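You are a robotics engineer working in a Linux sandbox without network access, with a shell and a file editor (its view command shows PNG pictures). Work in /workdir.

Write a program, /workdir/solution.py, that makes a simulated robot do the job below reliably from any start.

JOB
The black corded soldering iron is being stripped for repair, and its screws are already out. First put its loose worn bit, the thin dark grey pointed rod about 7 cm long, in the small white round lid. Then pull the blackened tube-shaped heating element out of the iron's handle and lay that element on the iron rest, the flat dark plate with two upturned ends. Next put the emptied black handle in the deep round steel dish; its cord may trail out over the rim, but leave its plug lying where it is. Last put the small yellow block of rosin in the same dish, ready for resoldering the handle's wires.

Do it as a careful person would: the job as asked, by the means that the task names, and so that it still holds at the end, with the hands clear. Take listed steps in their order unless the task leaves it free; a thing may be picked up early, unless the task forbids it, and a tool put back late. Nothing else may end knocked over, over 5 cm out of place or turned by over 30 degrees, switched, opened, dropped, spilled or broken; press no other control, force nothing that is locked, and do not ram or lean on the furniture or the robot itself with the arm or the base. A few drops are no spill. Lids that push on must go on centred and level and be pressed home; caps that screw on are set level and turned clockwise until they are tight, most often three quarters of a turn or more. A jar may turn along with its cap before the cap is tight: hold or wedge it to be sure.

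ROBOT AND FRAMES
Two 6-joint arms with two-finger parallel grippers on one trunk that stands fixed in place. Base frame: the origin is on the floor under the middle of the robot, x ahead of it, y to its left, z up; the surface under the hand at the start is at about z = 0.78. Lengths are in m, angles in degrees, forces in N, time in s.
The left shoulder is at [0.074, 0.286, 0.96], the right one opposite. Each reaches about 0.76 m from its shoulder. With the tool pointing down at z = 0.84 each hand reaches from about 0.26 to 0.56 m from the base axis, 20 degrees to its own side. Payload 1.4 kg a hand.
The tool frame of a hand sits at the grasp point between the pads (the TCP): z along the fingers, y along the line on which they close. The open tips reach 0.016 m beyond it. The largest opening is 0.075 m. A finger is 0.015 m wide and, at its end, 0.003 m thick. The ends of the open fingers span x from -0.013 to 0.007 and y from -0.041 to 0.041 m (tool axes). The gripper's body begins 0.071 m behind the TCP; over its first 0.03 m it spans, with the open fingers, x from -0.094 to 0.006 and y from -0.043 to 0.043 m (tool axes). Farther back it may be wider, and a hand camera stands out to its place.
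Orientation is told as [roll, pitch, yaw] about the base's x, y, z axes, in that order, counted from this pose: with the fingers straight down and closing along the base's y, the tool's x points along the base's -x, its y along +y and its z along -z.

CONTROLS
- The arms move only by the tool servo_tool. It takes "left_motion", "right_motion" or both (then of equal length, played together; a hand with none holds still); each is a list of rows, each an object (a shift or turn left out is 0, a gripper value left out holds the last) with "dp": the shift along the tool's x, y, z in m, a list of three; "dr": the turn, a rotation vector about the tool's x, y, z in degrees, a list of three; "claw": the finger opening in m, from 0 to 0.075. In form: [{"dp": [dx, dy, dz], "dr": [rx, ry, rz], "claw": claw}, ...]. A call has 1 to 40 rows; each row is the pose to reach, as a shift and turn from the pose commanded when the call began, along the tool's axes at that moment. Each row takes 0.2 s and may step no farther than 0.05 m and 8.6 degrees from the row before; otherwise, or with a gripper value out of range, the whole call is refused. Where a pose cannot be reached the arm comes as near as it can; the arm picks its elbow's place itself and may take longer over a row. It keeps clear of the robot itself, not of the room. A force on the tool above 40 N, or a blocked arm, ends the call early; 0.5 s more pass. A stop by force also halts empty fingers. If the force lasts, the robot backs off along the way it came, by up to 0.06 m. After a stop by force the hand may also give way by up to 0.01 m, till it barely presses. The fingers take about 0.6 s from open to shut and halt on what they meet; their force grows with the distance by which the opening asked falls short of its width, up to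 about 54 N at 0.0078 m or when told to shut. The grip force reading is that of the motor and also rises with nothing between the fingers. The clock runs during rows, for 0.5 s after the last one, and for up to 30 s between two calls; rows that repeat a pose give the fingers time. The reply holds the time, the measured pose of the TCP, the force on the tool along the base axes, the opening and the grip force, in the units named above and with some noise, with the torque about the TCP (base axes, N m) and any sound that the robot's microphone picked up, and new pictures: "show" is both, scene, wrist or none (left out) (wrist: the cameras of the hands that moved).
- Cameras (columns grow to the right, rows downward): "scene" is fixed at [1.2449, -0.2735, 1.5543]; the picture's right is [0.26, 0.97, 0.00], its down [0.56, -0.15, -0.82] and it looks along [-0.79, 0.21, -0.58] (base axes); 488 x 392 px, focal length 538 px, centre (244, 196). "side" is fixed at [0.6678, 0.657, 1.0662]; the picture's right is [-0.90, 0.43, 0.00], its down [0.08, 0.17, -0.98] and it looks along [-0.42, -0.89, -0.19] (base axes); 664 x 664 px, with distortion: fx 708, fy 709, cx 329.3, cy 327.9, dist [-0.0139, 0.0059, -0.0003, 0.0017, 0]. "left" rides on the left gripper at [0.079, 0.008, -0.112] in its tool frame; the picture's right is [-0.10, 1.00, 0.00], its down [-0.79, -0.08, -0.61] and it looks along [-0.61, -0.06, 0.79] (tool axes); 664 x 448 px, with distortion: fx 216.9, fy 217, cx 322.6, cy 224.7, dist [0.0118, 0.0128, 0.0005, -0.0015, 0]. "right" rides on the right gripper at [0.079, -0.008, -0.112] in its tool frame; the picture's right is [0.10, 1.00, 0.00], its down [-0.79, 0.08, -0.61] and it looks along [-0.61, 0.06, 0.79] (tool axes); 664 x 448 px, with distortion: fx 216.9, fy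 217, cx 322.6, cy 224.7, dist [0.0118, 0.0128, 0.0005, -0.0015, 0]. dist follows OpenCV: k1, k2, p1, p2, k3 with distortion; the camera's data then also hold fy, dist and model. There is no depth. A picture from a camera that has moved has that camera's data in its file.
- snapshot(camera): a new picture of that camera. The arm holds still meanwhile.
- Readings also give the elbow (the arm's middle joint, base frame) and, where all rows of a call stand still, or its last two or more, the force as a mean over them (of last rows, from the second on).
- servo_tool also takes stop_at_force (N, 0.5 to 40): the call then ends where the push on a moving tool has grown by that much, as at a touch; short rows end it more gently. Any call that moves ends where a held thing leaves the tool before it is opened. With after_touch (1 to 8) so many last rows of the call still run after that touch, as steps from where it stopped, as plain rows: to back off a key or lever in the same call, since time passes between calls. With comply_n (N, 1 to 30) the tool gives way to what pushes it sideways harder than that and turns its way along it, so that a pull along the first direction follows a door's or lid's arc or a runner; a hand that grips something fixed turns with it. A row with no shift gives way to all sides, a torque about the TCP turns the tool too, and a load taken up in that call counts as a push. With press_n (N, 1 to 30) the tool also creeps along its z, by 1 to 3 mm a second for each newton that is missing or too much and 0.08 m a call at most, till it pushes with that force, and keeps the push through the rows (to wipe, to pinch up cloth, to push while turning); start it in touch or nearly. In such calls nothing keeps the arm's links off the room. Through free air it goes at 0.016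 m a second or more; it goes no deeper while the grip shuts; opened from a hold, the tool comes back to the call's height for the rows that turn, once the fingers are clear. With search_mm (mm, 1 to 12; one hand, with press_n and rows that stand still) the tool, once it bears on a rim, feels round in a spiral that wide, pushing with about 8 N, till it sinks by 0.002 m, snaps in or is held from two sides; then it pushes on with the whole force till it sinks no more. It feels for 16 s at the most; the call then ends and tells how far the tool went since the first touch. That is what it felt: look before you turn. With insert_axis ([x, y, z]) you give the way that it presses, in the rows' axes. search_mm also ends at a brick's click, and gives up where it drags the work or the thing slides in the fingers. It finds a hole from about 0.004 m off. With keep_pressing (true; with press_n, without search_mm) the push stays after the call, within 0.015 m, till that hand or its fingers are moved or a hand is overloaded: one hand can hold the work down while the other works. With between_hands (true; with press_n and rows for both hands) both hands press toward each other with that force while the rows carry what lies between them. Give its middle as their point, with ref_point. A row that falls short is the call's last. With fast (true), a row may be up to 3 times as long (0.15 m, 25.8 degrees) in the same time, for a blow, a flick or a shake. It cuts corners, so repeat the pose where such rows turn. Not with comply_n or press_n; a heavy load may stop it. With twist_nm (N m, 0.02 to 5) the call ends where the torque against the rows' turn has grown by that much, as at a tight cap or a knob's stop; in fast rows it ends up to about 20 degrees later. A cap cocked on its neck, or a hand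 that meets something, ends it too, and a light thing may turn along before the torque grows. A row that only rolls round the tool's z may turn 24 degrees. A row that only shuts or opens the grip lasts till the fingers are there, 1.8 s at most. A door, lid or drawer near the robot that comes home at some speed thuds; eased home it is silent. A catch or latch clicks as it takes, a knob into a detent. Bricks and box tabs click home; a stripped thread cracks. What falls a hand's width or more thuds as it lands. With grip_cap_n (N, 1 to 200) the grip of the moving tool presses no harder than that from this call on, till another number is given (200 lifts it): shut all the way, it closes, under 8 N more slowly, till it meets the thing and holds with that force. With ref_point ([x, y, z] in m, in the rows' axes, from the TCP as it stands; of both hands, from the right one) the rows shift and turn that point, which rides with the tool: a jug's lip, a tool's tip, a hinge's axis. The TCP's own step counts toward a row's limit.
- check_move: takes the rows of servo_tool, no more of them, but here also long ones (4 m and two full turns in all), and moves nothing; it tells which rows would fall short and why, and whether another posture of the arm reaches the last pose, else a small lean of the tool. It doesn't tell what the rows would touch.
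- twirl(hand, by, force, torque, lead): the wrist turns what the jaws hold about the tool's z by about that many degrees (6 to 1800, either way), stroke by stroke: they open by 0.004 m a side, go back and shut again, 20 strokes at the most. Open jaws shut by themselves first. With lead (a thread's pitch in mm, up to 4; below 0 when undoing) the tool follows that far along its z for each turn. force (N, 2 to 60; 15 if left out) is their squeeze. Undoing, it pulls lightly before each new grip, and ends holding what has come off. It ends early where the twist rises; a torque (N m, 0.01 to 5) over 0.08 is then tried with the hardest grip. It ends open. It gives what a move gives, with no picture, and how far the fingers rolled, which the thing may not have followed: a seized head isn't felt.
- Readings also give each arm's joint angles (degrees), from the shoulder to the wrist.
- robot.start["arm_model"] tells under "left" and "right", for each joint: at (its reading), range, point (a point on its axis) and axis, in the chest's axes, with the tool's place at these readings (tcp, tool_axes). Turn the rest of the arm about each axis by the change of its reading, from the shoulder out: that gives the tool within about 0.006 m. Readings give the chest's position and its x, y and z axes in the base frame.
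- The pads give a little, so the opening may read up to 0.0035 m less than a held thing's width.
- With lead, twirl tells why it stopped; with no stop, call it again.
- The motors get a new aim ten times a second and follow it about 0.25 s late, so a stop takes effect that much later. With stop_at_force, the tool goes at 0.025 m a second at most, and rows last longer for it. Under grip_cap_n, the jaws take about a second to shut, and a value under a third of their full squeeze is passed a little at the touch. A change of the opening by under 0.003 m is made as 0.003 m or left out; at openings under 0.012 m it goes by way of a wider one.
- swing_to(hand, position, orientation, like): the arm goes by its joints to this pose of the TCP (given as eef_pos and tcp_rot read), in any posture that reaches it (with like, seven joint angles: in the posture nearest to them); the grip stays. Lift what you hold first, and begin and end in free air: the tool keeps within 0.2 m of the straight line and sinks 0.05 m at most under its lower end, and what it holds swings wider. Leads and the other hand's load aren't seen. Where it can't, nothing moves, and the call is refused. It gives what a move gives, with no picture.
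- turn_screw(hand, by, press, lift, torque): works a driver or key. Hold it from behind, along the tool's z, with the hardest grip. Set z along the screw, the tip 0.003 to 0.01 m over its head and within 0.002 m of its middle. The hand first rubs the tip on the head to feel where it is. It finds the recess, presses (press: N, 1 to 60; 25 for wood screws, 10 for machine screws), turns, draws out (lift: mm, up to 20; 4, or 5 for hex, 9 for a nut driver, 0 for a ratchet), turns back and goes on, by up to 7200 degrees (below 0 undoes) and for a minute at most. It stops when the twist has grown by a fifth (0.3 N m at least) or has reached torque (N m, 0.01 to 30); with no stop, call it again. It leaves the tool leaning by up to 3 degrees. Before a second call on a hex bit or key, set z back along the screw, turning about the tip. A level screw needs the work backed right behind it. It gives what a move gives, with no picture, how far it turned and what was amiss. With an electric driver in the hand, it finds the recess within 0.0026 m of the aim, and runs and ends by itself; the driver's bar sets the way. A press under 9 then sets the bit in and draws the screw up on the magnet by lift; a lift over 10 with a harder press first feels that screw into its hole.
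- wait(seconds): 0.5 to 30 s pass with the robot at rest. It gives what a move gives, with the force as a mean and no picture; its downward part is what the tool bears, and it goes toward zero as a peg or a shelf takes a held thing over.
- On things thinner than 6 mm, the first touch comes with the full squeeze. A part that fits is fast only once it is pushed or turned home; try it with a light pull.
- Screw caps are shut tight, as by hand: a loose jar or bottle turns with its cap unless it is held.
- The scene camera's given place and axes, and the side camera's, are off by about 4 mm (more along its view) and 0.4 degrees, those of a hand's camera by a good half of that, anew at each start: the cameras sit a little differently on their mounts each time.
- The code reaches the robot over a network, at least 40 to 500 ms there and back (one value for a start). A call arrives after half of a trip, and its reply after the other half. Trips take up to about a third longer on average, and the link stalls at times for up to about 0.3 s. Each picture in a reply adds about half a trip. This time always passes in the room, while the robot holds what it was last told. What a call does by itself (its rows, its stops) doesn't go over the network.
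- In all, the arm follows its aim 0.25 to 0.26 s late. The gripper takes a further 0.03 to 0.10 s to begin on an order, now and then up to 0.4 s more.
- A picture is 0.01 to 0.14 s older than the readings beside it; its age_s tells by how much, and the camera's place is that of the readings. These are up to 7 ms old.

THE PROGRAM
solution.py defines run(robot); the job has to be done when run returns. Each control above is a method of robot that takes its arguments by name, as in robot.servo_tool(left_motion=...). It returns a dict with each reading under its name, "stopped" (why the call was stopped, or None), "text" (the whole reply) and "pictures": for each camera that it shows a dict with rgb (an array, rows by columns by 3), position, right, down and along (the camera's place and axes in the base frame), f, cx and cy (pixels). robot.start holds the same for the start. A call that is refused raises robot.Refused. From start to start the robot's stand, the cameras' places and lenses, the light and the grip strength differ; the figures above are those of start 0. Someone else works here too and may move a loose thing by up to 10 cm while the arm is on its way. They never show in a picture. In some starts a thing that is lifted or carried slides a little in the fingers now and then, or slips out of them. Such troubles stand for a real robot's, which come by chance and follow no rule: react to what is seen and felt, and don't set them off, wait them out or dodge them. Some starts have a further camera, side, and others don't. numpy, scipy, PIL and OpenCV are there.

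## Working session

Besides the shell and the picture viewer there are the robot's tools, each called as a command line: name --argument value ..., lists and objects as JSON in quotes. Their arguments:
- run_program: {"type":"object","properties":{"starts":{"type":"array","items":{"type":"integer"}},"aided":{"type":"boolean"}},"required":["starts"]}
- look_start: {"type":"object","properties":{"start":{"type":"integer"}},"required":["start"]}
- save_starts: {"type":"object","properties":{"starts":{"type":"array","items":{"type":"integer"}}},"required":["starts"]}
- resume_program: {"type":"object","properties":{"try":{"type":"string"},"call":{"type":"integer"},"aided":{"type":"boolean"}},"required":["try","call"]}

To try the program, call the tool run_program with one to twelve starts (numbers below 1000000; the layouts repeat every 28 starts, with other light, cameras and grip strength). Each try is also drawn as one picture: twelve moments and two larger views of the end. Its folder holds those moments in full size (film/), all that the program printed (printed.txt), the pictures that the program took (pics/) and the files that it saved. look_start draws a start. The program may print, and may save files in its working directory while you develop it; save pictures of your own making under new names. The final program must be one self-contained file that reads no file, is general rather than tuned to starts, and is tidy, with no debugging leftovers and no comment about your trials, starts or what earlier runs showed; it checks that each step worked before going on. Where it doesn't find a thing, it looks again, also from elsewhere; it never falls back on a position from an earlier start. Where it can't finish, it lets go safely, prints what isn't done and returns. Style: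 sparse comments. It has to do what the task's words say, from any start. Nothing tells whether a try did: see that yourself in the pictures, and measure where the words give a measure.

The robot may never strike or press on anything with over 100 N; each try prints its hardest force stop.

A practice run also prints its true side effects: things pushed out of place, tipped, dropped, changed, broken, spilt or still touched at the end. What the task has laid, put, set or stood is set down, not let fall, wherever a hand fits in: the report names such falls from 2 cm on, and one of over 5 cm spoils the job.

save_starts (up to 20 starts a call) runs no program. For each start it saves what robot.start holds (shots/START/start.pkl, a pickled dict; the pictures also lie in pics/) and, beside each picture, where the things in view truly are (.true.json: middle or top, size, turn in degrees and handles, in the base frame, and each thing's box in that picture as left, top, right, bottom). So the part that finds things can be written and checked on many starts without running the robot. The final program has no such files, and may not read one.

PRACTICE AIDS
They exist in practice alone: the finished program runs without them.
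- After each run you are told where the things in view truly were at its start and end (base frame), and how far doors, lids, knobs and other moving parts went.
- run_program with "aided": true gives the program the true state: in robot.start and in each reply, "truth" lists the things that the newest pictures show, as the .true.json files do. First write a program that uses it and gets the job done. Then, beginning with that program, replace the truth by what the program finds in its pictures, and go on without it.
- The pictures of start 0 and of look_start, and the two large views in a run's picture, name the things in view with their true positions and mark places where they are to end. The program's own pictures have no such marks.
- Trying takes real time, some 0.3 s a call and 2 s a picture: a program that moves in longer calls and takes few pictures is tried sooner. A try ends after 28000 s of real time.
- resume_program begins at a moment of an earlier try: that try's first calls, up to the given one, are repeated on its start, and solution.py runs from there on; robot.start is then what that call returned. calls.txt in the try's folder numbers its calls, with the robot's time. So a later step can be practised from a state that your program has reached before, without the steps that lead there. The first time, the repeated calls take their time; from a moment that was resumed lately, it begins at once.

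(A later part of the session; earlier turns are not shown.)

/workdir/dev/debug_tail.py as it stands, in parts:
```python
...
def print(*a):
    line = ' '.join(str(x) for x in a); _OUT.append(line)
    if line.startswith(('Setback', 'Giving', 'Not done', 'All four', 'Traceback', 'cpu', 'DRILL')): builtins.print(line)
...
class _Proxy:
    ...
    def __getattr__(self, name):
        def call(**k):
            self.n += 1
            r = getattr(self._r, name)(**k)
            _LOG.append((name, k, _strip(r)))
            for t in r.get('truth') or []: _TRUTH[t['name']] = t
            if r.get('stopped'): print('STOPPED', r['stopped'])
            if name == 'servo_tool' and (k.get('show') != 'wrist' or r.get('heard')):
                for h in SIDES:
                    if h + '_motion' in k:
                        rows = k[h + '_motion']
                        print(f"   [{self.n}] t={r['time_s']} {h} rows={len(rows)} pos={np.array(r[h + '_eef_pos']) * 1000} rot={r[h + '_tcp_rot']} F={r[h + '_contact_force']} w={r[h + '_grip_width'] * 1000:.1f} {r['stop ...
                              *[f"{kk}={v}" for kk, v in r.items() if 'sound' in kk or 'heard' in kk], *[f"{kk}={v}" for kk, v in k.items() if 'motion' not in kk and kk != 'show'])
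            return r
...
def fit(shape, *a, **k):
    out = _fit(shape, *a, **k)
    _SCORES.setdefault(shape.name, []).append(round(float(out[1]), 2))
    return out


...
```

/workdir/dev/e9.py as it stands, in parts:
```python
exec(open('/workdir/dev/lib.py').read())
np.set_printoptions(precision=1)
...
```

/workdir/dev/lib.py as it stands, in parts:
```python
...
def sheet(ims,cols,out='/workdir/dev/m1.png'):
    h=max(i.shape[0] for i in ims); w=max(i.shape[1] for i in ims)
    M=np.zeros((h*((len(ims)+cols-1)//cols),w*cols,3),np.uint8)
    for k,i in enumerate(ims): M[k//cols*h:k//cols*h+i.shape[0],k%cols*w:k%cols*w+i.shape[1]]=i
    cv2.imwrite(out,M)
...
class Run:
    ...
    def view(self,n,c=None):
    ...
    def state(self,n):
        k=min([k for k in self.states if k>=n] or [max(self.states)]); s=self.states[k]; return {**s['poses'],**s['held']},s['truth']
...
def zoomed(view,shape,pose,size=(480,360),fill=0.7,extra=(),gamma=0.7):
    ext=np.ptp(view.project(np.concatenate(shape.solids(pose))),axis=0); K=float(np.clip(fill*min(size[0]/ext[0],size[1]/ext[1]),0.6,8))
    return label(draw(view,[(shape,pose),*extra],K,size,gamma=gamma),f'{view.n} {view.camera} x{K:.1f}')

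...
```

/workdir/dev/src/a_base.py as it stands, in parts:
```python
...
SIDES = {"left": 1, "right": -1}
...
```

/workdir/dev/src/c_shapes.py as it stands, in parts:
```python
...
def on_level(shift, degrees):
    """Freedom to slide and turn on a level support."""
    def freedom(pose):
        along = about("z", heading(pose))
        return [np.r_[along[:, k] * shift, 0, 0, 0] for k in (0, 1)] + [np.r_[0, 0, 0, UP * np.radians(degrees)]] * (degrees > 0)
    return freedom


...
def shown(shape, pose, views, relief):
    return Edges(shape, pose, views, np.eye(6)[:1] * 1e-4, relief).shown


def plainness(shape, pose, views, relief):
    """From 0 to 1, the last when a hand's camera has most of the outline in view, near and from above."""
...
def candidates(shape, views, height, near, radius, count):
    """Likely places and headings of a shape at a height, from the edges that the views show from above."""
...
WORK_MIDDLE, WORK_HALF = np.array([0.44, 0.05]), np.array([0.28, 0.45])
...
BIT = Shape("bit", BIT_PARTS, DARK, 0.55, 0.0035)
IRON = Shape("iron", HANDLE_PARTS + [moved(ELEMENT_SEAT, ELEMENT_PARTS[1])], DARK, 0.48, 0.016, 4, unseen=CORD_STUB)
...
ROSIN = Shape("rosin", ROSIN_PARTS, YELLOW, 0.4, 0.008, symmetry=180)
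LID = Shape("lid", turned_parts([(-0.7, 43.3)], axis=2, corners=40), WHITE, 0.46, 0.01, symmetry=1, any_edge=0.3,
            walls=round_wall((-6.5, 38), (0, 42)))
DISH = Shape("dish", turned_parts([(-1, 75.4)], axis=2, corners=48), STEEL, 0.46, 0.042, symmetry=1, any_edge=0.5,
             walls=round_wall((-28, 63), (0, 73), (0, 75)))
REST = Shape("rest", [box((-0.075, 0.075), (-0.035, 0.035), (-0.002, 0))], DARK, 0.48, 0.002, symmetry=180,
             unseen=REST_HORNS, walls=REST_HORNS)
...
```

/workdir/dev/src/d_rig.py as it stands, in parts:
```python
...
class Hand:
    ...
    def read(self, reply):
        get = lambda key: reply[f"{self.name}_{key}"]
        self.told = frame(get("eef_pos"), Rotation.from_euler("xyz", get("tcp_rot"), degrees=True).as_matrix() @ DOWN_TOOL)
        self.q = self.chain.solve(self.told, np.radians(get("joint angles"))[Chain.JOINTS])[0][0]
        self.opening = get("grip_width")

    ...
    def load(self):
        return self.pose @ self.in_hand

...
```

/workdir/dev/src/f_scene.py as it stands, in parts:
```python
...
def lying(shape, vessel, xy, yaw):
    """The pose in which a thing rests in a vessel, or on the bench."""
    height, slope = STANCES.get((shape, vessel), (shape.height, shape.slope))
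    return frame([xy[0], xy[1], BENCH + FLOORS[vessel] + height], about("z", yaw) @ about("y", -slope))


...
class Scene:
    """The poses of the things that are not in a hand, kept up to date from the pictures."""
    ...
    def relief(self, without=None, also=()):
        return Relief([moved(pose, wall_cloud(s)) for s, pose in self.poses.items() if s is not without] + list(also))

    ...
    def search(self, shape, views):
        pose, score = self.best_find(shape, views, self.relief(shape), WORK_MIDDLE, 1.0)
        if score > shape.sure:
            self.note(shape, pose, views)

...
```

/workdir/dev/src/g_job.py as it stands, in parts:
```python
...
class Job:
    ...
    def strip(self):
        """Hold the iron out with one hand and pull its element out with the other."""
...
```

```bash
cd /workdir; cat dev/debug_tail.py; cat > dev/q1.py <<'EOF'
exec(open('/workdir/dev/lib.py').read())
R=Run('011_start25')
for n in range(6,16):
    name,k,r=R.calls[n]
    print(n,name,{a:(len(b) if isinstance(b,list) else b) for a,b in k.items()})
    if name=='servo_tool':
        print('   ',r['text'][:1500].replace('\n',' | '))
EOF
python3 dev/q1.py
```

```text
# ================= development only =================
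import pickle, traceback, time
np.set_printoptions(suppress=True, linewidth=200, precision=1, legacy='1.25')
_LOG, _VIEWS, _TRUTH = [], [], {}
import builtins
_OUT = []
def print(*a):
    line = ' '.join(str(x) for x in a); _OUT.append(line)
    if line.startswith(('Setback', 'Giving', 'Not done', 'All four', 'Traceback', 'cpu', 'DRILL')): builtins.print(line)
_NAMES = {'bit': 'old soldering bit', 'iron': 'soldering iron', 'handle': 'soldering iron', 'element': 'iron heating element',
          'rosin': 'block of rosin', 'lid': 'cloudy tub lid', 'dish': 'steel parts dish', 'rest': 'soldering iron rest'}


def _strip(r):
    r = dict(r)
    if 'pictures' in r:
        r['pictures'] = {c: {k: v for k, v in p.items() if k != 'rgb'} for c, p in r['pictures'].items()}
    return r


_GOAL = {}
def _miss(h, r):
    g = _GOAL.pop(h, None)
    return '' if g is None else f" miss={(np.array(r[h + '_eef_pos']) - g) * 1000}"


_play = Rig.play
def _played(rig, joints, *a, **k):
    for hand, q in joints.items(): _GOAL[hand.name] = hand.chain.forward(q[-1])[0][0, :3, 3]
    return _play(rig, joints, *a, **k)
Rig.play = _played


class _Proxy:
    def __init__(self, robot):
        self._r, self.start, self.Refused, self.n = robot, robot.start, robot.Refused, 0
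        _LOG.append(('start', {}, _strip(robot.start)))
        for t in robot.start.get('truth') or []: _TRUTH[t['name']] = t

    def __getattr__(self, name):
        def call(**k):
            self.n += 1
            r = getattr(self._r, name)(**k)
            _LOG.append((name, k, _strip(r)))
            for t in r.get('truth') or []: _TRUTH[t['name']] = t
            if r.get('stopped'): print('STOPPED', r['stopped'])
            if name == 'servo_tool' and (k.get('show') != 'wrist' or r.get('heard')):
                for h in SIDES:
                    if h + '_motion' in k:
                        rows = k[h + '_motion']
                        print(f"   [{self.n}] t={r['time_s']} {h} rows={len(rows)} pos={np.array(r[h + '_eef_pos']) * 1000} rot={r[h + '_tcp_rot']} F={r[h + '_contact_force']} w={r[h + '_grip_width'] * 1000:.1f} {r['stopped'] or ''}{_miss(h, r)}",
                              *[f"{kk}={v}" for kk, v in r.items() if 'sound' in kk or 'heard' in kk], *[f"{kk}={v}" for kk, v in k.items() if 'motion' not in kk and kk != 'show'])
            return r
        return call


def _wrap(cls, name, after):
    inner = getattr(cls, name)
    def outer(self, *a, **k):
        out = inner(self, *a, **k)
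        after(self, out, *a, **k)
        return out
    setattr(cls, name, outer)


_SCORES = {}
_fit = fit
def fit(shape, *a, **k):
    out = _fit(shape, *a, **k)
    _SCORES.setdefault(shape.name, []).append(round(float(out[1]), 2))
    return out


def _err(name, pose):
    t = _TRUTH.get(_NAMES[name])
    e = '' if not t else f" err={(pose[:3, 3] - t['centre'])[:2 if name in ('lid', 'dish', 'rest') else 3] * 1000}"
    return f"{name} {pose[:3, 3] * 1000} h={heading(pose):.0f} s={np.degrees(np.arcsin(pose[2, 0])):.0f}{e} {_SCORES.get(name, [])[:7]}"


_SHOWN = {}
def _state(job, out, *a, **k):
    sc_ = job.scene
    for s, p in sc_.poses.items():
        sc = _SCORES.get(s.name, [1])
        if s not in _SHOWN or apart(_SHOWN[s], p)[0] > 0.0015 or s in sc_.unsure or 0 < sc[0] < s.sure:
            print('      ', _err(s.name, p), 'UNSURE' if s in sc_.unsure else '')
            _SHOWN[s] = p
    for h in job.hands:
        if h.holding:
            _SHOWN.pop(h.holding, None)
            if h.holding.name in _SCORES: print('       HELD', _err(h.holding.name, h.load), 'in_hand', h.in_hand[:3, 3] * 1000, f'{np.degrees(np.arcsin(h.in_hand[2, 0])):.1f}')
    _LOG.append(('state', job.rig.robot.n, {'poses': {s.name: p for s, p in sc_.poses.items()}, 'truth': dict(_TRUTH), 'scores': dict(_SCORES),
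                 'held': {h.holding.name: h.load for h in job.hands if h.holding}}))
    _SCORES.clear()


def _viewed(rig, view, camera, picture):
    view.n = rig.robot.n
    _VIEWS.append(dict(n=view.n, camera=camera, pose=view.pose, hands={h.name: (h.pose, h.opening) for h in rig.hands.values()}))
    view.record = _VIEWS[-1]


_locate = Rig.locate
def _located(rig, view):
    hand = rig.hands[view.camera]; before = hand.pose
    _locate(rig, view)
    view.record.update(pose=view.pose, located=view.located); view.record['hands'][hand.name] = (hand.pose, hand.opening)
    print(f"     look[{view.n}] {hand.name} {'' if view.located else 'UNLOCATED '}shift={twist_between(before, hand.pose)[:3] * 1000} {apart(before, hand.pose)[1]:.1f}deg keys={len(rig.keyframes)}")
    return view


def _mapped(rig, out, views):
    for v in views: v.record.update(pose=v.pose, located=v.located)
    print('map', ' '.join(v.camera + ('' if v.located else '-UNLOCATED') for v in views), [(h.name, np.degrees(h.offset)) for h in rig.hands.values()])


def _announce(name):
    inner = getattr(Job, name)
    def outer(self, *a, **k):
        print('==', name, *[x.name for x in a if hasattr(x, 'name')])
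        return inner(self, *a, **k)
    setattr(Job, name, outer)


Rig.locate = _located
_wrap(Rig, 'view_of', _viewed)
_wrap(Rig, 'map_bench', _mapped)
_wrap(Job, 'observe', _state)
_wrap(Job, 'survey', _state)
_wrap(Scene, 'search', lambda sc, out, shape, v: v and print('       search', shape.name, sc.sure(shape), _SCORES.get(shape.name, [])[-10:]))
_wrap(Job, 'choose_grasp', lambda job, out, shape, *a: print('GRASP', shape.name, round(out[0], 2), *((out[1].name, out[2][:3, 3] * 1000, out[2][:3, 2] * 10, out[3]) if out[1] else ())))
for _n in ('pick', 'put', 'strip', 'pull_apart', 'review', 'recover', 'wind_up'): _announce(_n)
_run = run


def run(robot):
    t0 = time.process_time()
    try:
        _run(_Proxy(robot))
    except Exception:
        print(traceback.format_exc())
    finally:
        print('cpu', round(time.process_time() - t0), 'calls', len([e for e in _LOG if e[0] != 'state']), 'pictures', len(_VIEWS))
        pickle.dump((_LOG, _VIEWS), open('log.pkl', 'wb'))
        open('debug.txt', 'w').write('\n'.join(_OUT) + '\n')
6 servo_tool {'left_motion': 2, 'right_motion': 2, 'show': 'wrist'}
    time_s: 12.4 | left_eef_pos: [0.3605, 0.2995, 0.9497] | left_tcp_rot: [0.2, 0.2, 0.0] | left_contact_force: [3.8, -0.6, 0.5] | left_mean force: [4.32, -0.79, 0.76] | left_wrist_torque: [0.04, 0.02, 0.02] | left_grip_width: 0.075 | left_finger_force: 0.1 | left_joint angles: [0.2, 16.3, 0.0, 92.7, 71.2, 90.2, 0.2] | left_elbow: [0.154, 0.2999, 1.213] | right_eef_pos: [0.3618, -0.3012, 0.9517] | right_tcp_rot: [-0.2, 0.0, 0.0] | right_contact_force: [4.2, 0.6, 1.1] | right_mean force: [4.16, 0.57, 1.39] | right_wrist_torque: [-0.02, 0.05, -0.04] | right_grip_width: 0.075 | right_finger_force: 0.0 | right_joint angles: [-0.1, 16.4, 0.0, 92.2, 71.4, 90.2, -0.1] | right_elbow: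 [0.1551, -0.2999, 1.2128] | left joints allow a turn about the tool's z of: [120.0, -120.0] | right joints allow a turn about the tool's z of: [120.0, -120.0] | chest position: [0.0001, -0.0001, 0.9602] | chest axes: [[1.0, 0.0, 0.0], [0.0, 1.0, 0.0], [0.0, 0.0, 1.0]]
7 servo_tool {'right_motion': 6, 'show': 'none'}
    time_s: 30.9 | left_eef_pos: [0.3599, 0.2999, 0.9498] | left_tcp_rot: [0.2, 0.3, 0.1] | left_contact_force: [3.9, -1.2, 0.3] | left_wrist_torque: [0.05, 0.07, 0.04] | left_grip_width: 0.075 | left_finger_force: 0.0 | left_joint angles: [0.1, 16.2, 0.0, 92.8, 71.2, 90.2, 0.2] | left_elbow: [0.154, 0.2999, 1.213] | right_eef_pos: [0.2884, -0.3183, 0.981] | right_tcp_rot: [0.0, 1.4, 1.2] | right_contact_force: [4.2, 0.3, 2.2] | right_wrist_torque: [-0.03, -0.01, -0.03] | right_grip_width: 0.075 | right_finger_force: 0.1 | right_joint angles: [-3.5, 1.5, 0.0, 103.1, 76.8, 90.1, -4.8] | right_elbow: [0.087, -0.3022, 1.2241] | right joints allow a turn about the tool's z of: [130.0, -120.0] | chest position: [0.0001, -0.0001, 0.9602] | chest axes: [[1.0, 0.0, 0.0], [0.0, 1.0, 0.0], [0.0, 0.0, 1.0]]
8 servo_tool {'left_motion': 35, 'show': 'none'}
    time_s: 38.0 | left_eef_pos: [0.2075, 0.4253, 0.8693] | left_tcp_rot: [-1.7, -12.5, 93.2] | left_contact_force: [-0.1, -0.6, 0.5] | left_wrist_torque: [-0.04, 0.03, -0.04] | left_grip_width: 0.0286 | left_finger_force: 0.0 | left_joint angles: [-42.8, -15.2, 0.0, 142.5, 43.4, 98.5, 49.5] | left_elbow: [0.0239, 0.267, 1.215] | left hand out of reach, approached as far as the arm can: row 31 (row 31: the arm would meet the robot's body; short by 0.008 m and 0.0 degrees) | right_eef_pos: [0.288, -0.3183, 0.981] | right_tcp_rot: [0.0, 1.5, 1.2] | right_contact_force: [3.8, 0.7, 1.9] | right_wrist_torque: [-0.06, -0.01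, -0.03] | right_grip_width: 0.075 | right_finger_force: 0.0 | right_joint angles: [-3.6, 1.4, 0.0, 103.2, 76.9, 90.1, -4.8] | right_elbow: [0.087, -0.3022, 1.2241] | left joints allow a turn about the tool's z of: [190.0, -70.0] | chest position: [0.0001, -0.0001, 0.9602] | chest axes: [[1.0, 0.0, 0.0], [0.0, 1.0, 0.0], [0.0, 0.0, 1.0]]
9 servo_tool {'left_motion': 2, 'show': 'wrist'}
    time_s: 39.4 | left_eef_pos: [0.2073, 0.4253, 0.8692] | left_tcp_rot: [-1.7, -12.5, 93.3] | left_contact_force: [0.6, -0.1, 1.0] | left_mean force: [-0.32, 0.19, 1.6] | left_wrist_torque: [-0.05, 0.02, -0.03] | left_grip_width: 0.0286 | left_finger_force: 0.1 | left_joint angles: [-42.9, -15.2, 0.0, 142.5, 43.4, 98.5, 49.5] | left_elbow: [0.0239, 0.2661, 1.215] | right_eef_pos: [0.288, -0.3184, 0.9809] | right_tcp_rot: [0.0, 1.5, 1.2] | right_contact_force: [3.1, 0.6, 0.7] | right_mean force: [3.05, 0.53, 1.07] | right_wrist_torque: [-0.05, 0.0, -0.03] | right_grip_width: 0.075 | right_finger_force: 0.1 | right_joint angles: [-3.6, 1.4, 0.0, 103.2, 76.9, 90.1, -4.8] | right_elbow: [0.087, -0.3022, 1.2241] | left joints allow a turn about the tool's z of: [190.0, -70.0] | chest position: [0.0001, -0.0001, 0.9602] | chest axes: [[1.0, 0.0, 0.0], [0.0, 1.0, 0.0], [0.0, 0.0, 1.0]]
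10 snapshot {'camera': 'scene'}
11 snapshot {'camera': 'side'}
12 servo_tool {'left_motion': 4, 'right_motion': 4, 'show': 'none'}
    time_s: 44.2 | left_eef_pos: [0.206, 0.4235, 0.8855] | left_tcp_rot: [-0.9, -11.9, 93.1] | left_contact_force: [0.1, 1.3, -1.2] | left_wrist_torque: [-0.01, -0.05, -0.01] | left_grip_width: 0.0286 | left_finger_force: 0.2 | left_joint angles: [-42.8, -16.4, 0.0, 139.3, 48.7, 98.5, 49.6] | left_elbow: [0.02, 0.2628, 1.2129] | right_eef_pos: [0.2879, -0.3189, 0.9811] | right_tcp_rot: [0.0, 1.5, 1.2] | right_contact_force: [2.2, 0.6, 0.2] | right_wrist_torque: [-0.01, -0.02, -0.03] | right_grip_width: 0.075 | right_finger_force: 0.2 | right_joint angles: [-3.7, 1.4, 0.0, 103.2, 76.9, 90.1, -4.9] | right_elbow: [0.0861, -0.302, 1.2239] | left joints allow a turn about the tool's z of: [190.0, -70.0] | right joints allow a turn about the tool's z of: [130.0, -120.0] | chest position: [0.0001, -0.0001, 0.9602] | chest axes: [[1.0, 0.0, 0.0], [0.0, 1.0, 0.0], [0.0, 0.0, 1.0]]
13 servo_tool {'left_motion': 2, 'right_motion': 2, 'show': 'wrist'}
    time_s: 45.5 | left_eef_pos: [0.2058, 0.4239, 0.8856] | left_tcp_rot: [-1.0, -11.9, 93.2] | left_contact_force: [0.5, 0.6, -0.9] | left_mean force: [0.53, 0.37, -1.52] | left_wrist_torque: [0.04, -0.04, 0.02] | left_grip_width: 0.0286 | left_finger_force: 0.1 | left_joint angles: [-42.9, -16.4, 0.0, 139.3, 48.7, 98.5, 49.5] | left_elbow: [0.02, 0.2628, 1.2129] | right_eef_pos: [0.2879, -0.3189, 0.9811] | right_tcp_rot: [0.0, 1.5, 1.2] | right_contact_force: [2.1, 1.2, 0.5] | right_mean force: [2.36, 0.53, 0.56] | right_wrist_torque: [-0.03, -0.02, -0.03] | right_grip_width: 0.075 | right_finger_force: 0.0 | right_joint angles: [-3.7, 1.4, 0.0, 103.2, 76.9, 90.1, -4.9] | right_elbow: [0.0861, -0.302, 1.2239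] | left joints allow a turn about the tool's z of: [190.0, -70.0] | right joints allow a turn about the tool's z of: [130.0, -120.0] | chest position: [0.0001, -0.0001, 0.9602] | chest axes: [[1.0, 0.0, 0.0], [0.0, 1.0, 0.0], [0.0, 0.0, 1.0]]
14 snapshot {'camera': 'scene'}
15 snapshot {'camera': 'side'}
```

```bash
cd /workdir; head -60 runs/011_start25/debug.txt; cat dev/v2.py; cat dev/e3.py
```

```text
   [1] t=2.0 left rows=6 pos=[300.3 130.5 950.3] rot=[0.1, -0.5, -0.2] F=[3.5, -3.4, 1.7] w=75.0  miss=[0.3 0.5 0.3]
   [1] t=2.0 right rows=6 pos=[ 299.9 -131.3  948.7] rot=[-0.1, 0.2, -0.2] F=[1.7, 0.6, 2.1] w=75.0  miss=[-0.1 -1.3 -1.3]
   [3] t=6.6 left rows=10 pos=[399.7 140.8 930.4] rot=[0.3, 0.2, 0.0] F=[-5.3, 1.4, -2.2] w=75.0  miss=[-0.2  0.8  0.5]
   [3] t=6.6 right rows=10 pos=[ 399.  -139.2  930. ] rot=[-0.2, 0.2, -0.3] F=[-3.9, -0.8, -0.9] w=75.0  miss=[-0.9  0.8  0.1]
   [5] t=11.1 left rows=9 pos=[360.6 299.5 949.8] rot=[0.2, 0.2, 0.0] F=[6.6, -0.8, 0.8] w=75.0  miss=[ 0.6 -0.5 -0.2]
   [5] t=11.1 right rows=9 pos=[ 361.8 -301.2  951.7] rot=[-0.2, 0.0, 0.0] F=[4.6, 0.3, 1.7] w=75.0  miss=[ 1.8 -1.2  1.7]
map scene right left side left right left right left right [('left', array([-0. , -0.3,  1.3,  1.4, -1.1, -3.5])), ('right', array([ 0.2, -0.4,  0.2, -1.4,  0. ,  1.4]))]
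       search dish True [0.72, 0.14, 0.17, 0.18, 0.29, 0.18, 0.23, 0.3]
       search lid True [0.78, 0.14, 0.21, 0.24, 0.24, 0.23, 0.23, 0.24]
       search rest True [0.71, 0.28, 0.24, 0.22, 0.25, 0.32, 0.2, 0.19]
       search iron True [0.7, 0.23, 0.23, 0.16, 0.18, 0.13, 0.17, 0.12, 0.3]
       search rosin True [0.21, 0.14, 0.22, 0.14, 0.14, 0.15, 0.03, 0.08, 0.03, 0.04]
       search bit True [0.13, 0.14, 0.22, 0.22, 0.15, 0.16, 0.14, 0.13, 0.22, 0.22]
       dish [580.1 -61.4 822. ] h=0 s=0 err=[ 0.1 -1.4] [0.72, 0.14, 0.17, 0.18, 0.29, 0.18, 0.23] 
       lid [539.8 118.3 790. ] h=0 s=0 err=[-0.2 -1.7] [0.78, 0.14, 0.21, 0.24, 0.24, 0.23, 0.23] 
       rest [429.8 218.  782. ] h=0 s=0 err=[-0.2 -2. ] [0.71, 0.28, 0.24, 0.22, 0.25, 0.32, 0.2] 
       iron [375.2 -92.9 796. ] h=-31 s=4 err=[ 0.2 -1.9  0. ] [0.7, 0.23, 0.23, 0.16, 0.18, 0.13, 0.17] 
       rosin [ 301.6 -181.8  788. ] h=-0 s=0 err=[ 1.6 -1.8  0. ] [0.74, 0.21, 0.14, 0.22, 0.14, 0.14, 0.15] 
       bit [205.7 413.1 783.5] h=89 s=0 err=[-140.3  413.1    0.5] [0.69, 0.4, 0.39, 0.44, 0.44, 0.41, 0.42] 
== pick bit
GRASP bit 21.49 left [-5.3  0.  12.8] [ 1.7 -0.  -9.8] 0.007
   [7] t=30.9 right rows=6 pos=[ 288.4 -318.3  981. ] rot=[0.0, 1.4, 1.2] F=[4.2, 0.3, 2.2] w=75.0  miss=[-1.5  0.2  0.3]
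   [8] t=38.0 left rows=35 pos=[207.5 425.3 869.3] rot=[-1.7, -12.5, 93.2] F=[-0.1, -0.6, 0.5] w=28.6  miss=[ 2.8  2.5 24.5]
     look[9] left shift=[0.8 0.2 1.1] 0.0deg keys=11
       bit [205.7 413.1 783.5] h=89 s=0 err=[-140.3  413.1    0.5] [0.22, 0.44, 0.25, 0.24, 0.17, 0.15, 0.1] UNSURE
Setback: the bit is not where it was.
== recover
   [12] t=44.2 left rows=4 pos=[206.  423.5 885.5] rot=[-0.9, -11.9, 93.1] F=[0.1, 1.3, -1.2] w=28.6  miss=[-1.3 -1.8 16.3]
   [12] t=44.2 right rows=4 pos=[ 287.9 -318.9  981.1] rot=[0.0, 1.5, 1.2] F=[2.2, 0.6, 0.2] w=75.0  miss=[-0.1 -0.5  0.2]
     look[13] left shift=[-0.4 -0.4 -0.1] 0.1deg keys=11
     look[13] right shift=[0.5 0.  0.4] 0.2deg keys=12
       bit [205.7 413.1 783.5] h=89 s=0 err=[-140.3  413.1    0.5] [0.18, 0.18, 0.4, 0.44, 0.25, 0.15, 0.13] UNSURE
   [16] t=56.4 left rows=29 pos=[362.4 305.3 973.5] rot=[1.1, -1.9, 3.7] F=[-4.0, 0.1, -1.6] w=75.0  miss=[ 2.3  1.4 22.9]
     look[17] left shift=[-1.   1.6 -0.4] 0.5deg keys=12
       bit [205.7 413.1 783.5] h=89 s=0 err=[-140.3  413.1    0.5] [] UNSURE
       search bit True [0.15, 0.14, 0.18, 0.18, 0.14, 0.14, 0.14, 0.16, 0.18, 0.18]
== pick bit
GRASP bit 0.14 left [-7.   0.  12.8] [ 3.1 -0.  -9.5] 0.007
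   [20] t=66.4 left rows=22 pos=[343.8  -9.4 868.7] rot=[-2.6, -20.2, 4.9] F=[2.4, -1.4, 1.5] w=29.3  miss=[ 4.2  1.2 23.2]
     look[21] left shift=[ 2.3  0.5 -1.1] 0.7deg keys=12
       bit [346.9  -1.7 783.5] h=0 s=0 err=[ 0.9 -1.7  0.5] [0.69, 0.49, 0.4, 0.46, 0.63, 0.12, 0.27] 
   [24] t=72.0 left rows=5 pos=[339.1 -11.  888.7] rot=[-3.1, -20.4, 5.0] F=[1.0, -2.0, -0.3] w=29.3  miss=[ 2.   0.  20.1]
   [25] t=75.3 left rows=12 pos=[336.8  -9.9 832.7] rot=[-3.0, -20.2, 4.9] F=[-0.9, 0.2, 1.7] w=29.3  miss=[-0.3  2.  19.1]
Setback: something is in the way of the left hand.
== recover
   [26] t=76.8 left rows=3 pos=[332.8  -4.  839.9] rot=[-1.7, -19.4, 4.5] F=[-0.3, -0.4, -3.1] w=29.3  miss=[-4.   5.9  7.2]
   [26] t=76.8 right rows=3 pos=[ 287.1 -319.1  981.1] rot=[0.1, 1.5, 1.2] F=[1.9, -0.6, 0.8] w=75.0  miss=[ 0.  0. -0.]
   [27] t=78.1 left rows=2 pos=[330.6   1.4 850.7] rot=[-0.7, -18.7, 3.9] F=[-0.3, -1.7, -2.2] w=29.3 
   [28] t=79.7 left rows=3 pos=[328.    5.1 862.5] rot=[0.2, -18.1, 3.7] F=[1.2, -0.7, -2.0] w=40.2 
   [29] t=82.8 left rows=11 pos=[328.9   9.3 943.4] rot=[0.6, -17.8, 3.6] F=[-0.7, -0.1, -2.7] w=40.2  miss=[ 1.   3.2 20.7]
     look[30] left shift=[-1.9 -0.8 -0.2] 0.3deg keys=12
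     look[30] right shift=[ 0.4 -0.1 -0.1] 0.1deg keys=12
== pick bit
GRASP bit 0.14 left [-7.   0.  12.8] [ 3.1 -0.  -9.5] 0.007
   [33] t=90.0 left rows=8 pos=[339.5  -8.5 867.9] rot=[-2.7, -20.2, 4.5] F=[0.2, -0.2, 2.4] w=29.3  miss=[ 0.5  2.1 20.9]
     look[34] left shift=[2.  1.1 0.2] 0.3deg keys=12
   [37] t=96.4 left rows=9 pos=[335.5  -9.3 830.2] rot=[-2.7, -19.9, 4.5] F=[0.9, 0.7, 3.0] w=29.3  miss=[-1.3  3.  16.7]
Setback: something is in the way of the left hand.
== recover
   [38] t=97.9 left rows=3 pos=[330.9  -3.2 833.9] rot=[-0.9, -18.7, 4.0] F=[-1.2, 1.5, -1.4] w=29.3  miss=[-4.6  6.1  3.7]
exec(open('/workdir/dev/lib.py').read())
R=Run(sys.argv[1]); ims=[]
for a in sys.argv[2:]:
    name,n=a.split(':'); v=R.view(int(n)); P,T=R.state(int(n)); ims.append(zoomed(v,SH[name],P[name],size=(480,330),fill=0.8))
sheet(ims,4)
# replay of the tracking on logged views
exec(open('/workdir/dev/lib.py').read())
np.set_printoptions(precision=1)
class FH: pass
for tag in sys.argv[2:]:
    R=Run(tag); prev=R.states[min(R.states)]; t0=time.process_time()
    first=[R.view(r['n'],r['camera']) for r in R.recs if r['n']<=min(R.states)]
    for v in first: v.located=True
    if sys.argv[1]=='noside': first=[v for v in first if v.camera!='side']
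    sc=Scene(); sc.take_in(first); print(tag,[s.name for s in sc.poses],round(time.process_time()-t0))
    for n,recs,st in R.looks():
        T=st['truth']; views=[R.view(*r) for r in recs]
        if sys.argv[1]=='noside': views=[v for v in views if v.camera!='side']
        for v in views: v.clear_for={s.name:c for s,c in v.clear_for.items()}
        for k in st['held']: sc.poses.pop(SH[k],None)
        for k,p in prev['held'].items():
            if k in st['poses']: sc.expect(SH[k],st['poses'][k] if np.linalg.norm(st['poses'][k][:2,3]-p[:2,3])<0.01 else p)
        out=[]
        for s in list(sc.poses):
            pl=plainness(s,sc.poses[s],views,sc.relief(s)); sc.track(s,views)
            e=(sc.poses[s][:2,3]-T[NAMES[s.name]]['centre'][:2])*1000
            out.append(f"{s.name[:3]}{pl*10:.0f}"+('?' if s in sc.unsure else '')+(f'{e}' if np.linalg.norm(e)>4.5 else ''))
        for k,p in st['held'].items(): out.append(f'HELD {k} {max(shown(SH[k],p,views,sc.relief()).values(),default=0):.2f}')
        print(' ',n,''.join(v.camera[0] for v in views),' '.join(out)); prev=st
    print('cpu',round(time.process_time()-t0))
```

```bash
cd /workdir; cat > dev/q2.py <<'EOF'
exec(open('/workdir/dev/lib.py').read())
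R=Run('011_start25')
print([k for k in R.calls[8][2] if 'reach' in k])
n0=min(R.states)
first=[R.view(r['n'],r['camera']) for r in R.recs if r['n']<=n0]
for v in first: v.located=True
P,T=R.state(0)
sc=Scene()
for s in (DISH,LID,REST,IRON,ROSIN): sc.search(s,first)
rel=sc.relief(BIT)
for xy,yaw in candidates(BIT,first,BIT.height,WORK_MIDDLE,1.0,8):
    pose,score=fit(BIT,lying(BIT,None,xy,yaw),first,on_level(0.008,8),rel)
    print(xy,yaw,round(score,2),round(plainness(BIT,pose,first,rel),2),{v.camera+str(v.n):round(s,2) for v,s in shown(BIT,pose,first,rel).items()})
    print('    per view',[round(fit(BIT,pose,[v],on_level(0.001,0),rel,scales=(1,))[1],2) for v in shown(BIT,pose,first,rel)])
ims=[zoomed(v,BIT,P['bit'],size=(400,280),fill=0.35) for v in first]
sheet(ims,4)
EOF
python3 dev/q2.py
```

```text
['left hand out of reach, approached as far as the arm can']
[ 0.3465 -0.0015] 0.0 0.69 1.0 {'scene0': 1.0, 'right0': 1.0, 'left0': 1.0, 'side0': 1.0, 'left2': 0.97, 'right2': 1.0, 'left4': 1.0, 'right4': 1.0, 'left6': 1.0, 'right6': 1.0}
    per view [0.75, 0.67, 0.69, 0.73, 0.69, 0.67, 0.66, 0.7, 0.7, 0.69]
[ 0.3465 -0.2195] 108.0 0.4 1.0 {'scene0': 1.0, 'right0': 1.0, 'left0': 1.0, 'side0': 1.0, 'left2': 1.0, 'right2': 1.0, 'left4': 0.36, 'right4': 1.0, 'right6': 1.0}
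    per view [0.47, 0.48, 0.58, 0.53, 0.57, 0.52, 0.36, 0.42, 0.39]
[ 0.3545 -0.2495] 282.0 0.39 1.0 {'scene0': 1.0, 'right0': 1.0, 'left0': 1.0, 'side0': 1.0, 'left2': 1.0, 'right2': 1.0, 'right4': 1.0, 'right6': 1.0}
    per view [0.68, 0.53, 0.69, 0.52, 0.25, 0.48, 0.28, 0.49]
[ 0.2985 -0.1275] 300.0 0.44 1.0 {'scene0': 0.9, 'right0': 0.96, 'left0': 0.98, 'side0': 1.0, 'left2': 0.98, 'right2': 0.93, 'left4': 1.0, 'right4': 0.84, 'right6': 0.9}
    per view [0.61, 0.5, 0.51, 0.51, 0.49, 0.46, 0.26, 0.62, 0.41]
[ 0.3085 -0.1435] 126.0 0.44 1.0 {'scene0': 0.92, 'right0': 0.93, 'left0': 0.94, 'side0': 1.0, 'left2': 0.98, 'right2': 0.93, 'left4': 1.0, 'right4': 0.88, 'right6': 0.9}
    per view [0.58, 0.52, 0.55, 0.34, 0.38, 0.51, 0.29, 0.4, 0.49]
[ 0.3225 -0.1655] 300.0 0.41 1.0 {'scene0': 0.9, 'right0': 0.91, 'left0': 0.92, 'side0': 1.0, 'left2': 0.96, 'right2': 0.91, 'left4': 0.99, 'right4': 0.95, 'right6': 0.88}
    per view [0.61, 0.52, 0.3, 0.37, 0.28, 0.49, 0.33, 0.45, 0.56]
[ 0.3345 -0.1895] 294.0 0.42 1.0 {'scene0': 1.0, 'right0': 0.98, 'left0': 1.0, 'side0': 1.0, 'left2': 1.0, 'right2': 0.96, 'left4': 0.55, 'right4': 1.0, 'right6': 1.0}
    per view [0.53, 0.58, 0.42, 0.51, 0.27, 0.56, 0.3, 0.37, 0.51]
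[0.2065 0.4085] 90.0 0.8 1 {'left0': 0.86}
    per view [0.8]
```

View /workdir/dev/m1.png

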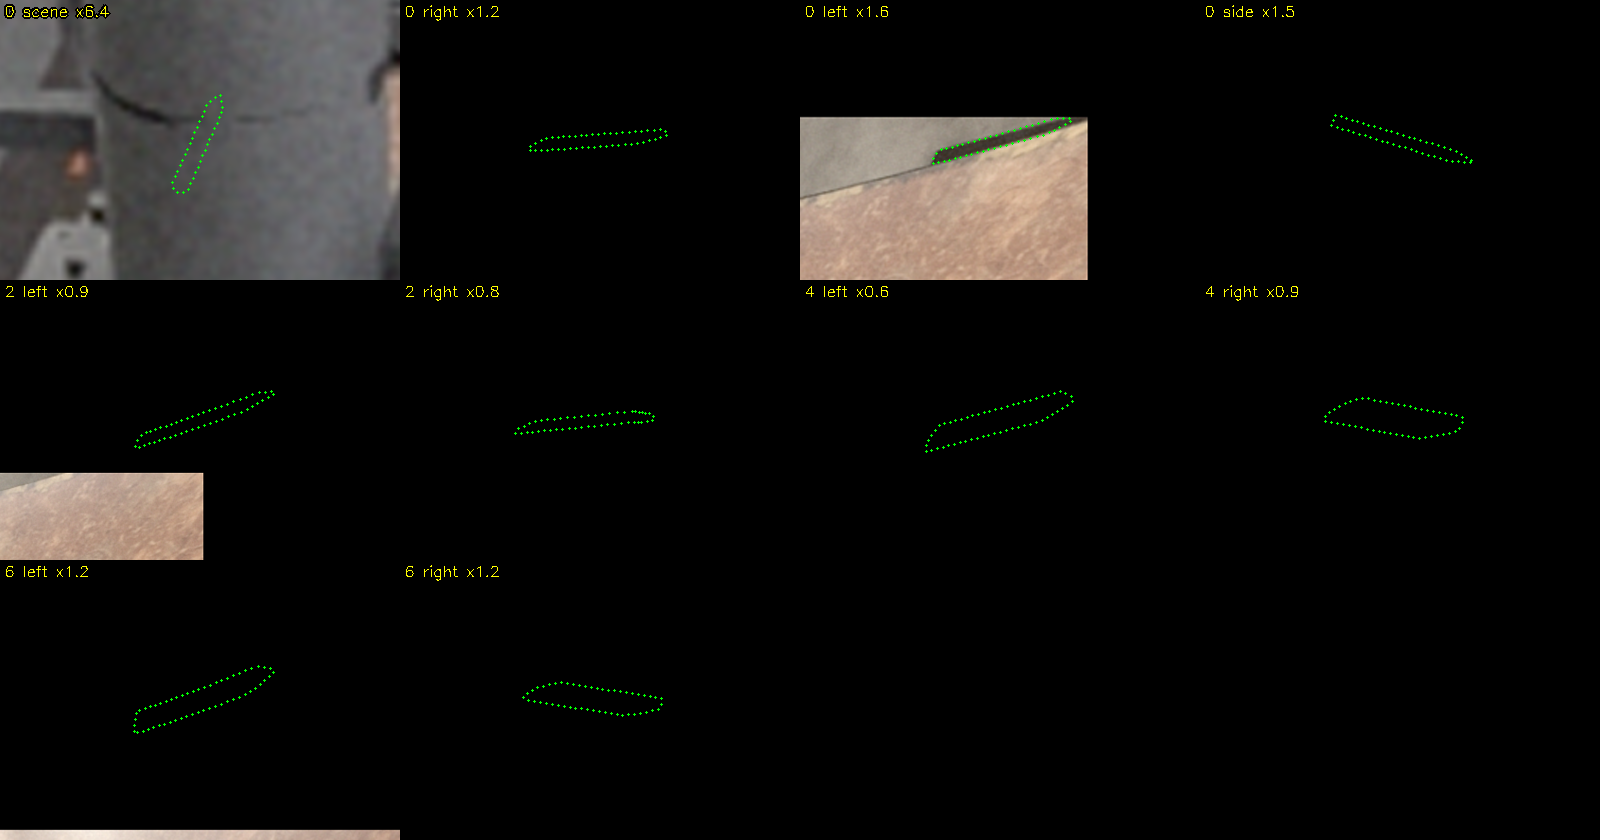

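```bash
cd /workdir; ls runs | tr '\n' ' '; ls runs/011_start25; cat > dev/q3.py <<'EOF'
exec(open('/workdir/dev/lib.py').read())
import os
for d in sorted(glob.glob('/workdir/runs/*')):
    if not os.path.exists(d+'/log.pkl'): continue
    try: log,recs=pickle.load(open(d+'/log.pkl','rb'))
    except Exception as e: print(d,'bad'); continue
    last={}; out=[]; short=[]
    n=0
    for name,k,r in log:
        if name=='state': continue
        if 'out of reach' in r.get('text',''): short.append((n,[v for kk,v in r.items() if 'out of reach' in kk]))
        hands=[np.array(r[h+'_eef_pos']) for h in SIDES if h+'_eef_pos' in r]
        for t in r.get('truth') or []:
            c=np.array(t['centre'])
            if t['name'] in last and np.linalg.norm(c-last[t['name']][0])>0.015 and abs(c[2]-last[t['name']][0][2])<0.002 and last[t['name']][2] and n<30:
                out.append((n,t['name'],(last[t['name']][0]*1000).round(),(c*1000).round(),last[t['name']][1],t.get('turn')))
            last[t['name']]=(c,t.get('turn'),True)
        n+=1
    if out or short: print(d.split('/')[-1],out,short)
EOF
python3 dev/q3.py
```

```text
003_start0 004_start42 005_start1 006_start0 006_start1 006_start2 007_start3 007_start4 007_start5 007_start6 008_start10 008_start11 008_start3 008_start4 008_start8 008_start9 009_start12 009_start13 009_start14 009_start15 009_start16 009_start17 009_start18 009_start19 010_start20 010_start21 010_start22 010_start23 011_start24 011_start25 011_start26 011_start27 011_start28 011_start29 011_start30 011_start31 011_start32 011_start33 011_start34 011_start35 calls.txt
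debug.txt
film
film.png
log.pkl
pics
printed.txt
solution.py
/workdir/runs/003_start0 bad
006_start2 [(11, 'old soldering bit', array([346., 100., 783.]), array([376., 142., 783.]), None, None)] []
007_start4 [(8, 'old soldering bit', array([296.,   0., 783.]), array([362.,  42., 783.]), None, None)] []
009_start14 [(8, 'old soldering bit', array([346., 100., 783.]), array([297., 120., 783.]), None, None)] []
010_start20 [(8, 'old soldering bit', array([296.,   0., 783.]), array([362.,  32., 783.]), None, None)] []
011_start25 [] [(8, ["row 31 (row 31: the arm would meet the robot's body; short by 0.008 m and 0.0 degrees)"]), (273, ["row 5 (row 5: the arm can't take that pose from this posture; short by 0.006 m and 0.0 degrees)"]), (277, ["row 4 (row 4: the arm can't take that pose from this posture; short by 0.005 m and 1.0 degrees)"])]
```

```bash
cd /workdir; cat dev/sub.py; cp -r dev/src dev/src_011; grep -ho "miss=\[[^]]*\]" runs/011_start2[46789]/debug.txt runs/011_start3*/debug.txt runs/009*/debug.txt runs/010*/debug.txt | tr -d 'miss=[]' | awk '{d=sqrt($1*$1+$2*$2+$3*$3); h[int(d/2)*2]++} END{for(k in h) print k, h[k]}' | sort -n; grep -h "miss=" runs/011_start2[46789]/debug.txt runs/011_start3*/debug.txt | python3 -c "
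import sys,re,numpy as np
for l in sys.stdin:
    m=np.array(re.search(r'miss=\[(.*?)\]',l).group(1).split(),float); rows=int(re.search(r'rows=(\d+)',l).group(1))
    if np.linalg.norm(m)>7 and rows>12: print(l.strip()[:170])
" | head -30
```

```text
def sub(path, old, new, count=1):
    path = path if path.startswith('/') else '/workdir/dev/src/' + path
    s=open(path).read(); assert old in s, (path, old); open(path,'w').write(s.replace(old,new,count))
0 755
2 490
4 111
6 63
8 53
10 39
12 4
14 2
16 1
18 1
20 1
22 3
26 1
28 1
30 1
32 3
34 3
36 1
38 1
40 4
42 1
46 2
50 1
60 1
70 1
[69] t=105.4 right rows=40 pos=[ 399.  -108.6  840.1] rot=[0.0, -14.0, 100.5] F=[0.9, 0.3, -2.3] w=24.1  miss=[-7.2 -6.8 -4.8]
[70] t=110.8 right rows=40 pos=[424.5 -24.5 837.8] rot=[-2.6, -34.2, 88.6] F=[4.6, 3.2, -1.1] w=24.1  miss=[-6.  -4.8 -8.6]
[123] t=182.6 right rows=30 pos=[548.4  17.7 863.7] rot=[-3.1, -30.5, 35.4] F=[-5.5, -4.2, -1.1] w=24.1  miss=[-6.4 -3.3 -6.8]
[75] t=124.4 right rows=40 pos=[420.9 -68.6 832.4] rot=[0.9, -36.7, 84.3] F=[-3.8, -0.1, -2.9] w=24.0  miss=[-7.9 -5.4 -9.5]
[131] t=206.2 right rows=21 pos=[554.9 -31.3 856.8] rot=[-0.5, -35.3, 31.4] F=[-10.7, -6.1, -1.3] w=24.0  miss=[-4.2 -1.4 -6.4]
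[72] t=133.7 right rows=40 pos=[395.7 -94.6 840.7] rot=[1.4, -17.4, 95.8] F=[2.6, 3.3, -1.6] w=24.0  miss=[-6.5 -4.5 -5.5]
[70] t=119.0 right rows=40 pos=[ 425.5 -150.1  836.1] rot=[3.3, -34.4, 83.5] F=[3.4, 1.4, -1.2] w=24.1  miss=[-3.9 -4.2 -4.9]
[73] t=110.4 right rows=40 pos=[422.8 -35.6 832.1] rot=[6.9, -34.0, 79.6] F=[-1.1, 0.5, -2.1] w=24.2  miss=[-6.  -4.5 -9.3]
[129] t=183.8 right rows=31 pos=[555.1   8.6 854.3] rot=[2.7, -28.2, 28.9] F=[-6.2, -3.8, -1.0] w=24.2  miss=[-5.1 -3.4 -5.6]
[66] t=104.5 right rows=40 pos=[423.1 -63.  841.6] rot=[-3.3, -35.7, 86.6] F=[-2.7, -0.7, -2.6] w=24.0  miss=[-5.5 -4.1 -7.8]
[122] t=177.6 right rows=13 pos=[553.3 -22.3 863.3] rot=[-1.4, -37.0, 31.3] F=[3.1, 1.3, -2.3] w=24.0  miss=[-3.5 -2.8 -7.1]
[65] t=116.7 right rows=40 pos=[ 393.3 -110.3  843. ] rot=[2.1, -16.5, 94.0] F=[3.6, 2.1, -1.7] w=24.1  miss=[-6.1 -3.9 -3.3]
[66] t=110.1 right rows=40 pos=[ 423.6 -106.8  837.9] rot=[-1.7, -34.5, 85.2] F=[2.7, 1.5, -1.7] w=23.9  miss=[-4.3 -5.3 -6.1]
[62] t=123.1 right rows=40 pos=[424.7 -28.8 832.8] rot=[3.3, -32.0, 81.6] F=[4.1, 2.8, -2.0] w=24.2  miss=[-5.5 -5.5 -9.3]
[114] t=211.7 right rows=23 pos=[549.6  12.8 852.3] rot=[-0.1, -32.8, 29.6] F=[-10.0, -7.8, -1.4] w=24.2  miss=[-6.5 -4.4 -8.3]
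[69] t=131.7 right rows=40 pos=[422.3 -68.2 835.9] rot=[0.5, -34.3, 84.5] F=[-0.7, 0.0, -2.6] w=24.0  miss=[-6.1 -4.4 -7.8]
[128] t=228.2 right rows=25 pos=[553.5 -30.1 858.9] rot=[-0.2, -29.6, 30.6] F=[-2.2, -1.7, -0.5] w=24.0  miss=[-5.1 -3.4 -5.9]grep: runs/009*/debug.txt: No such file or directory
```

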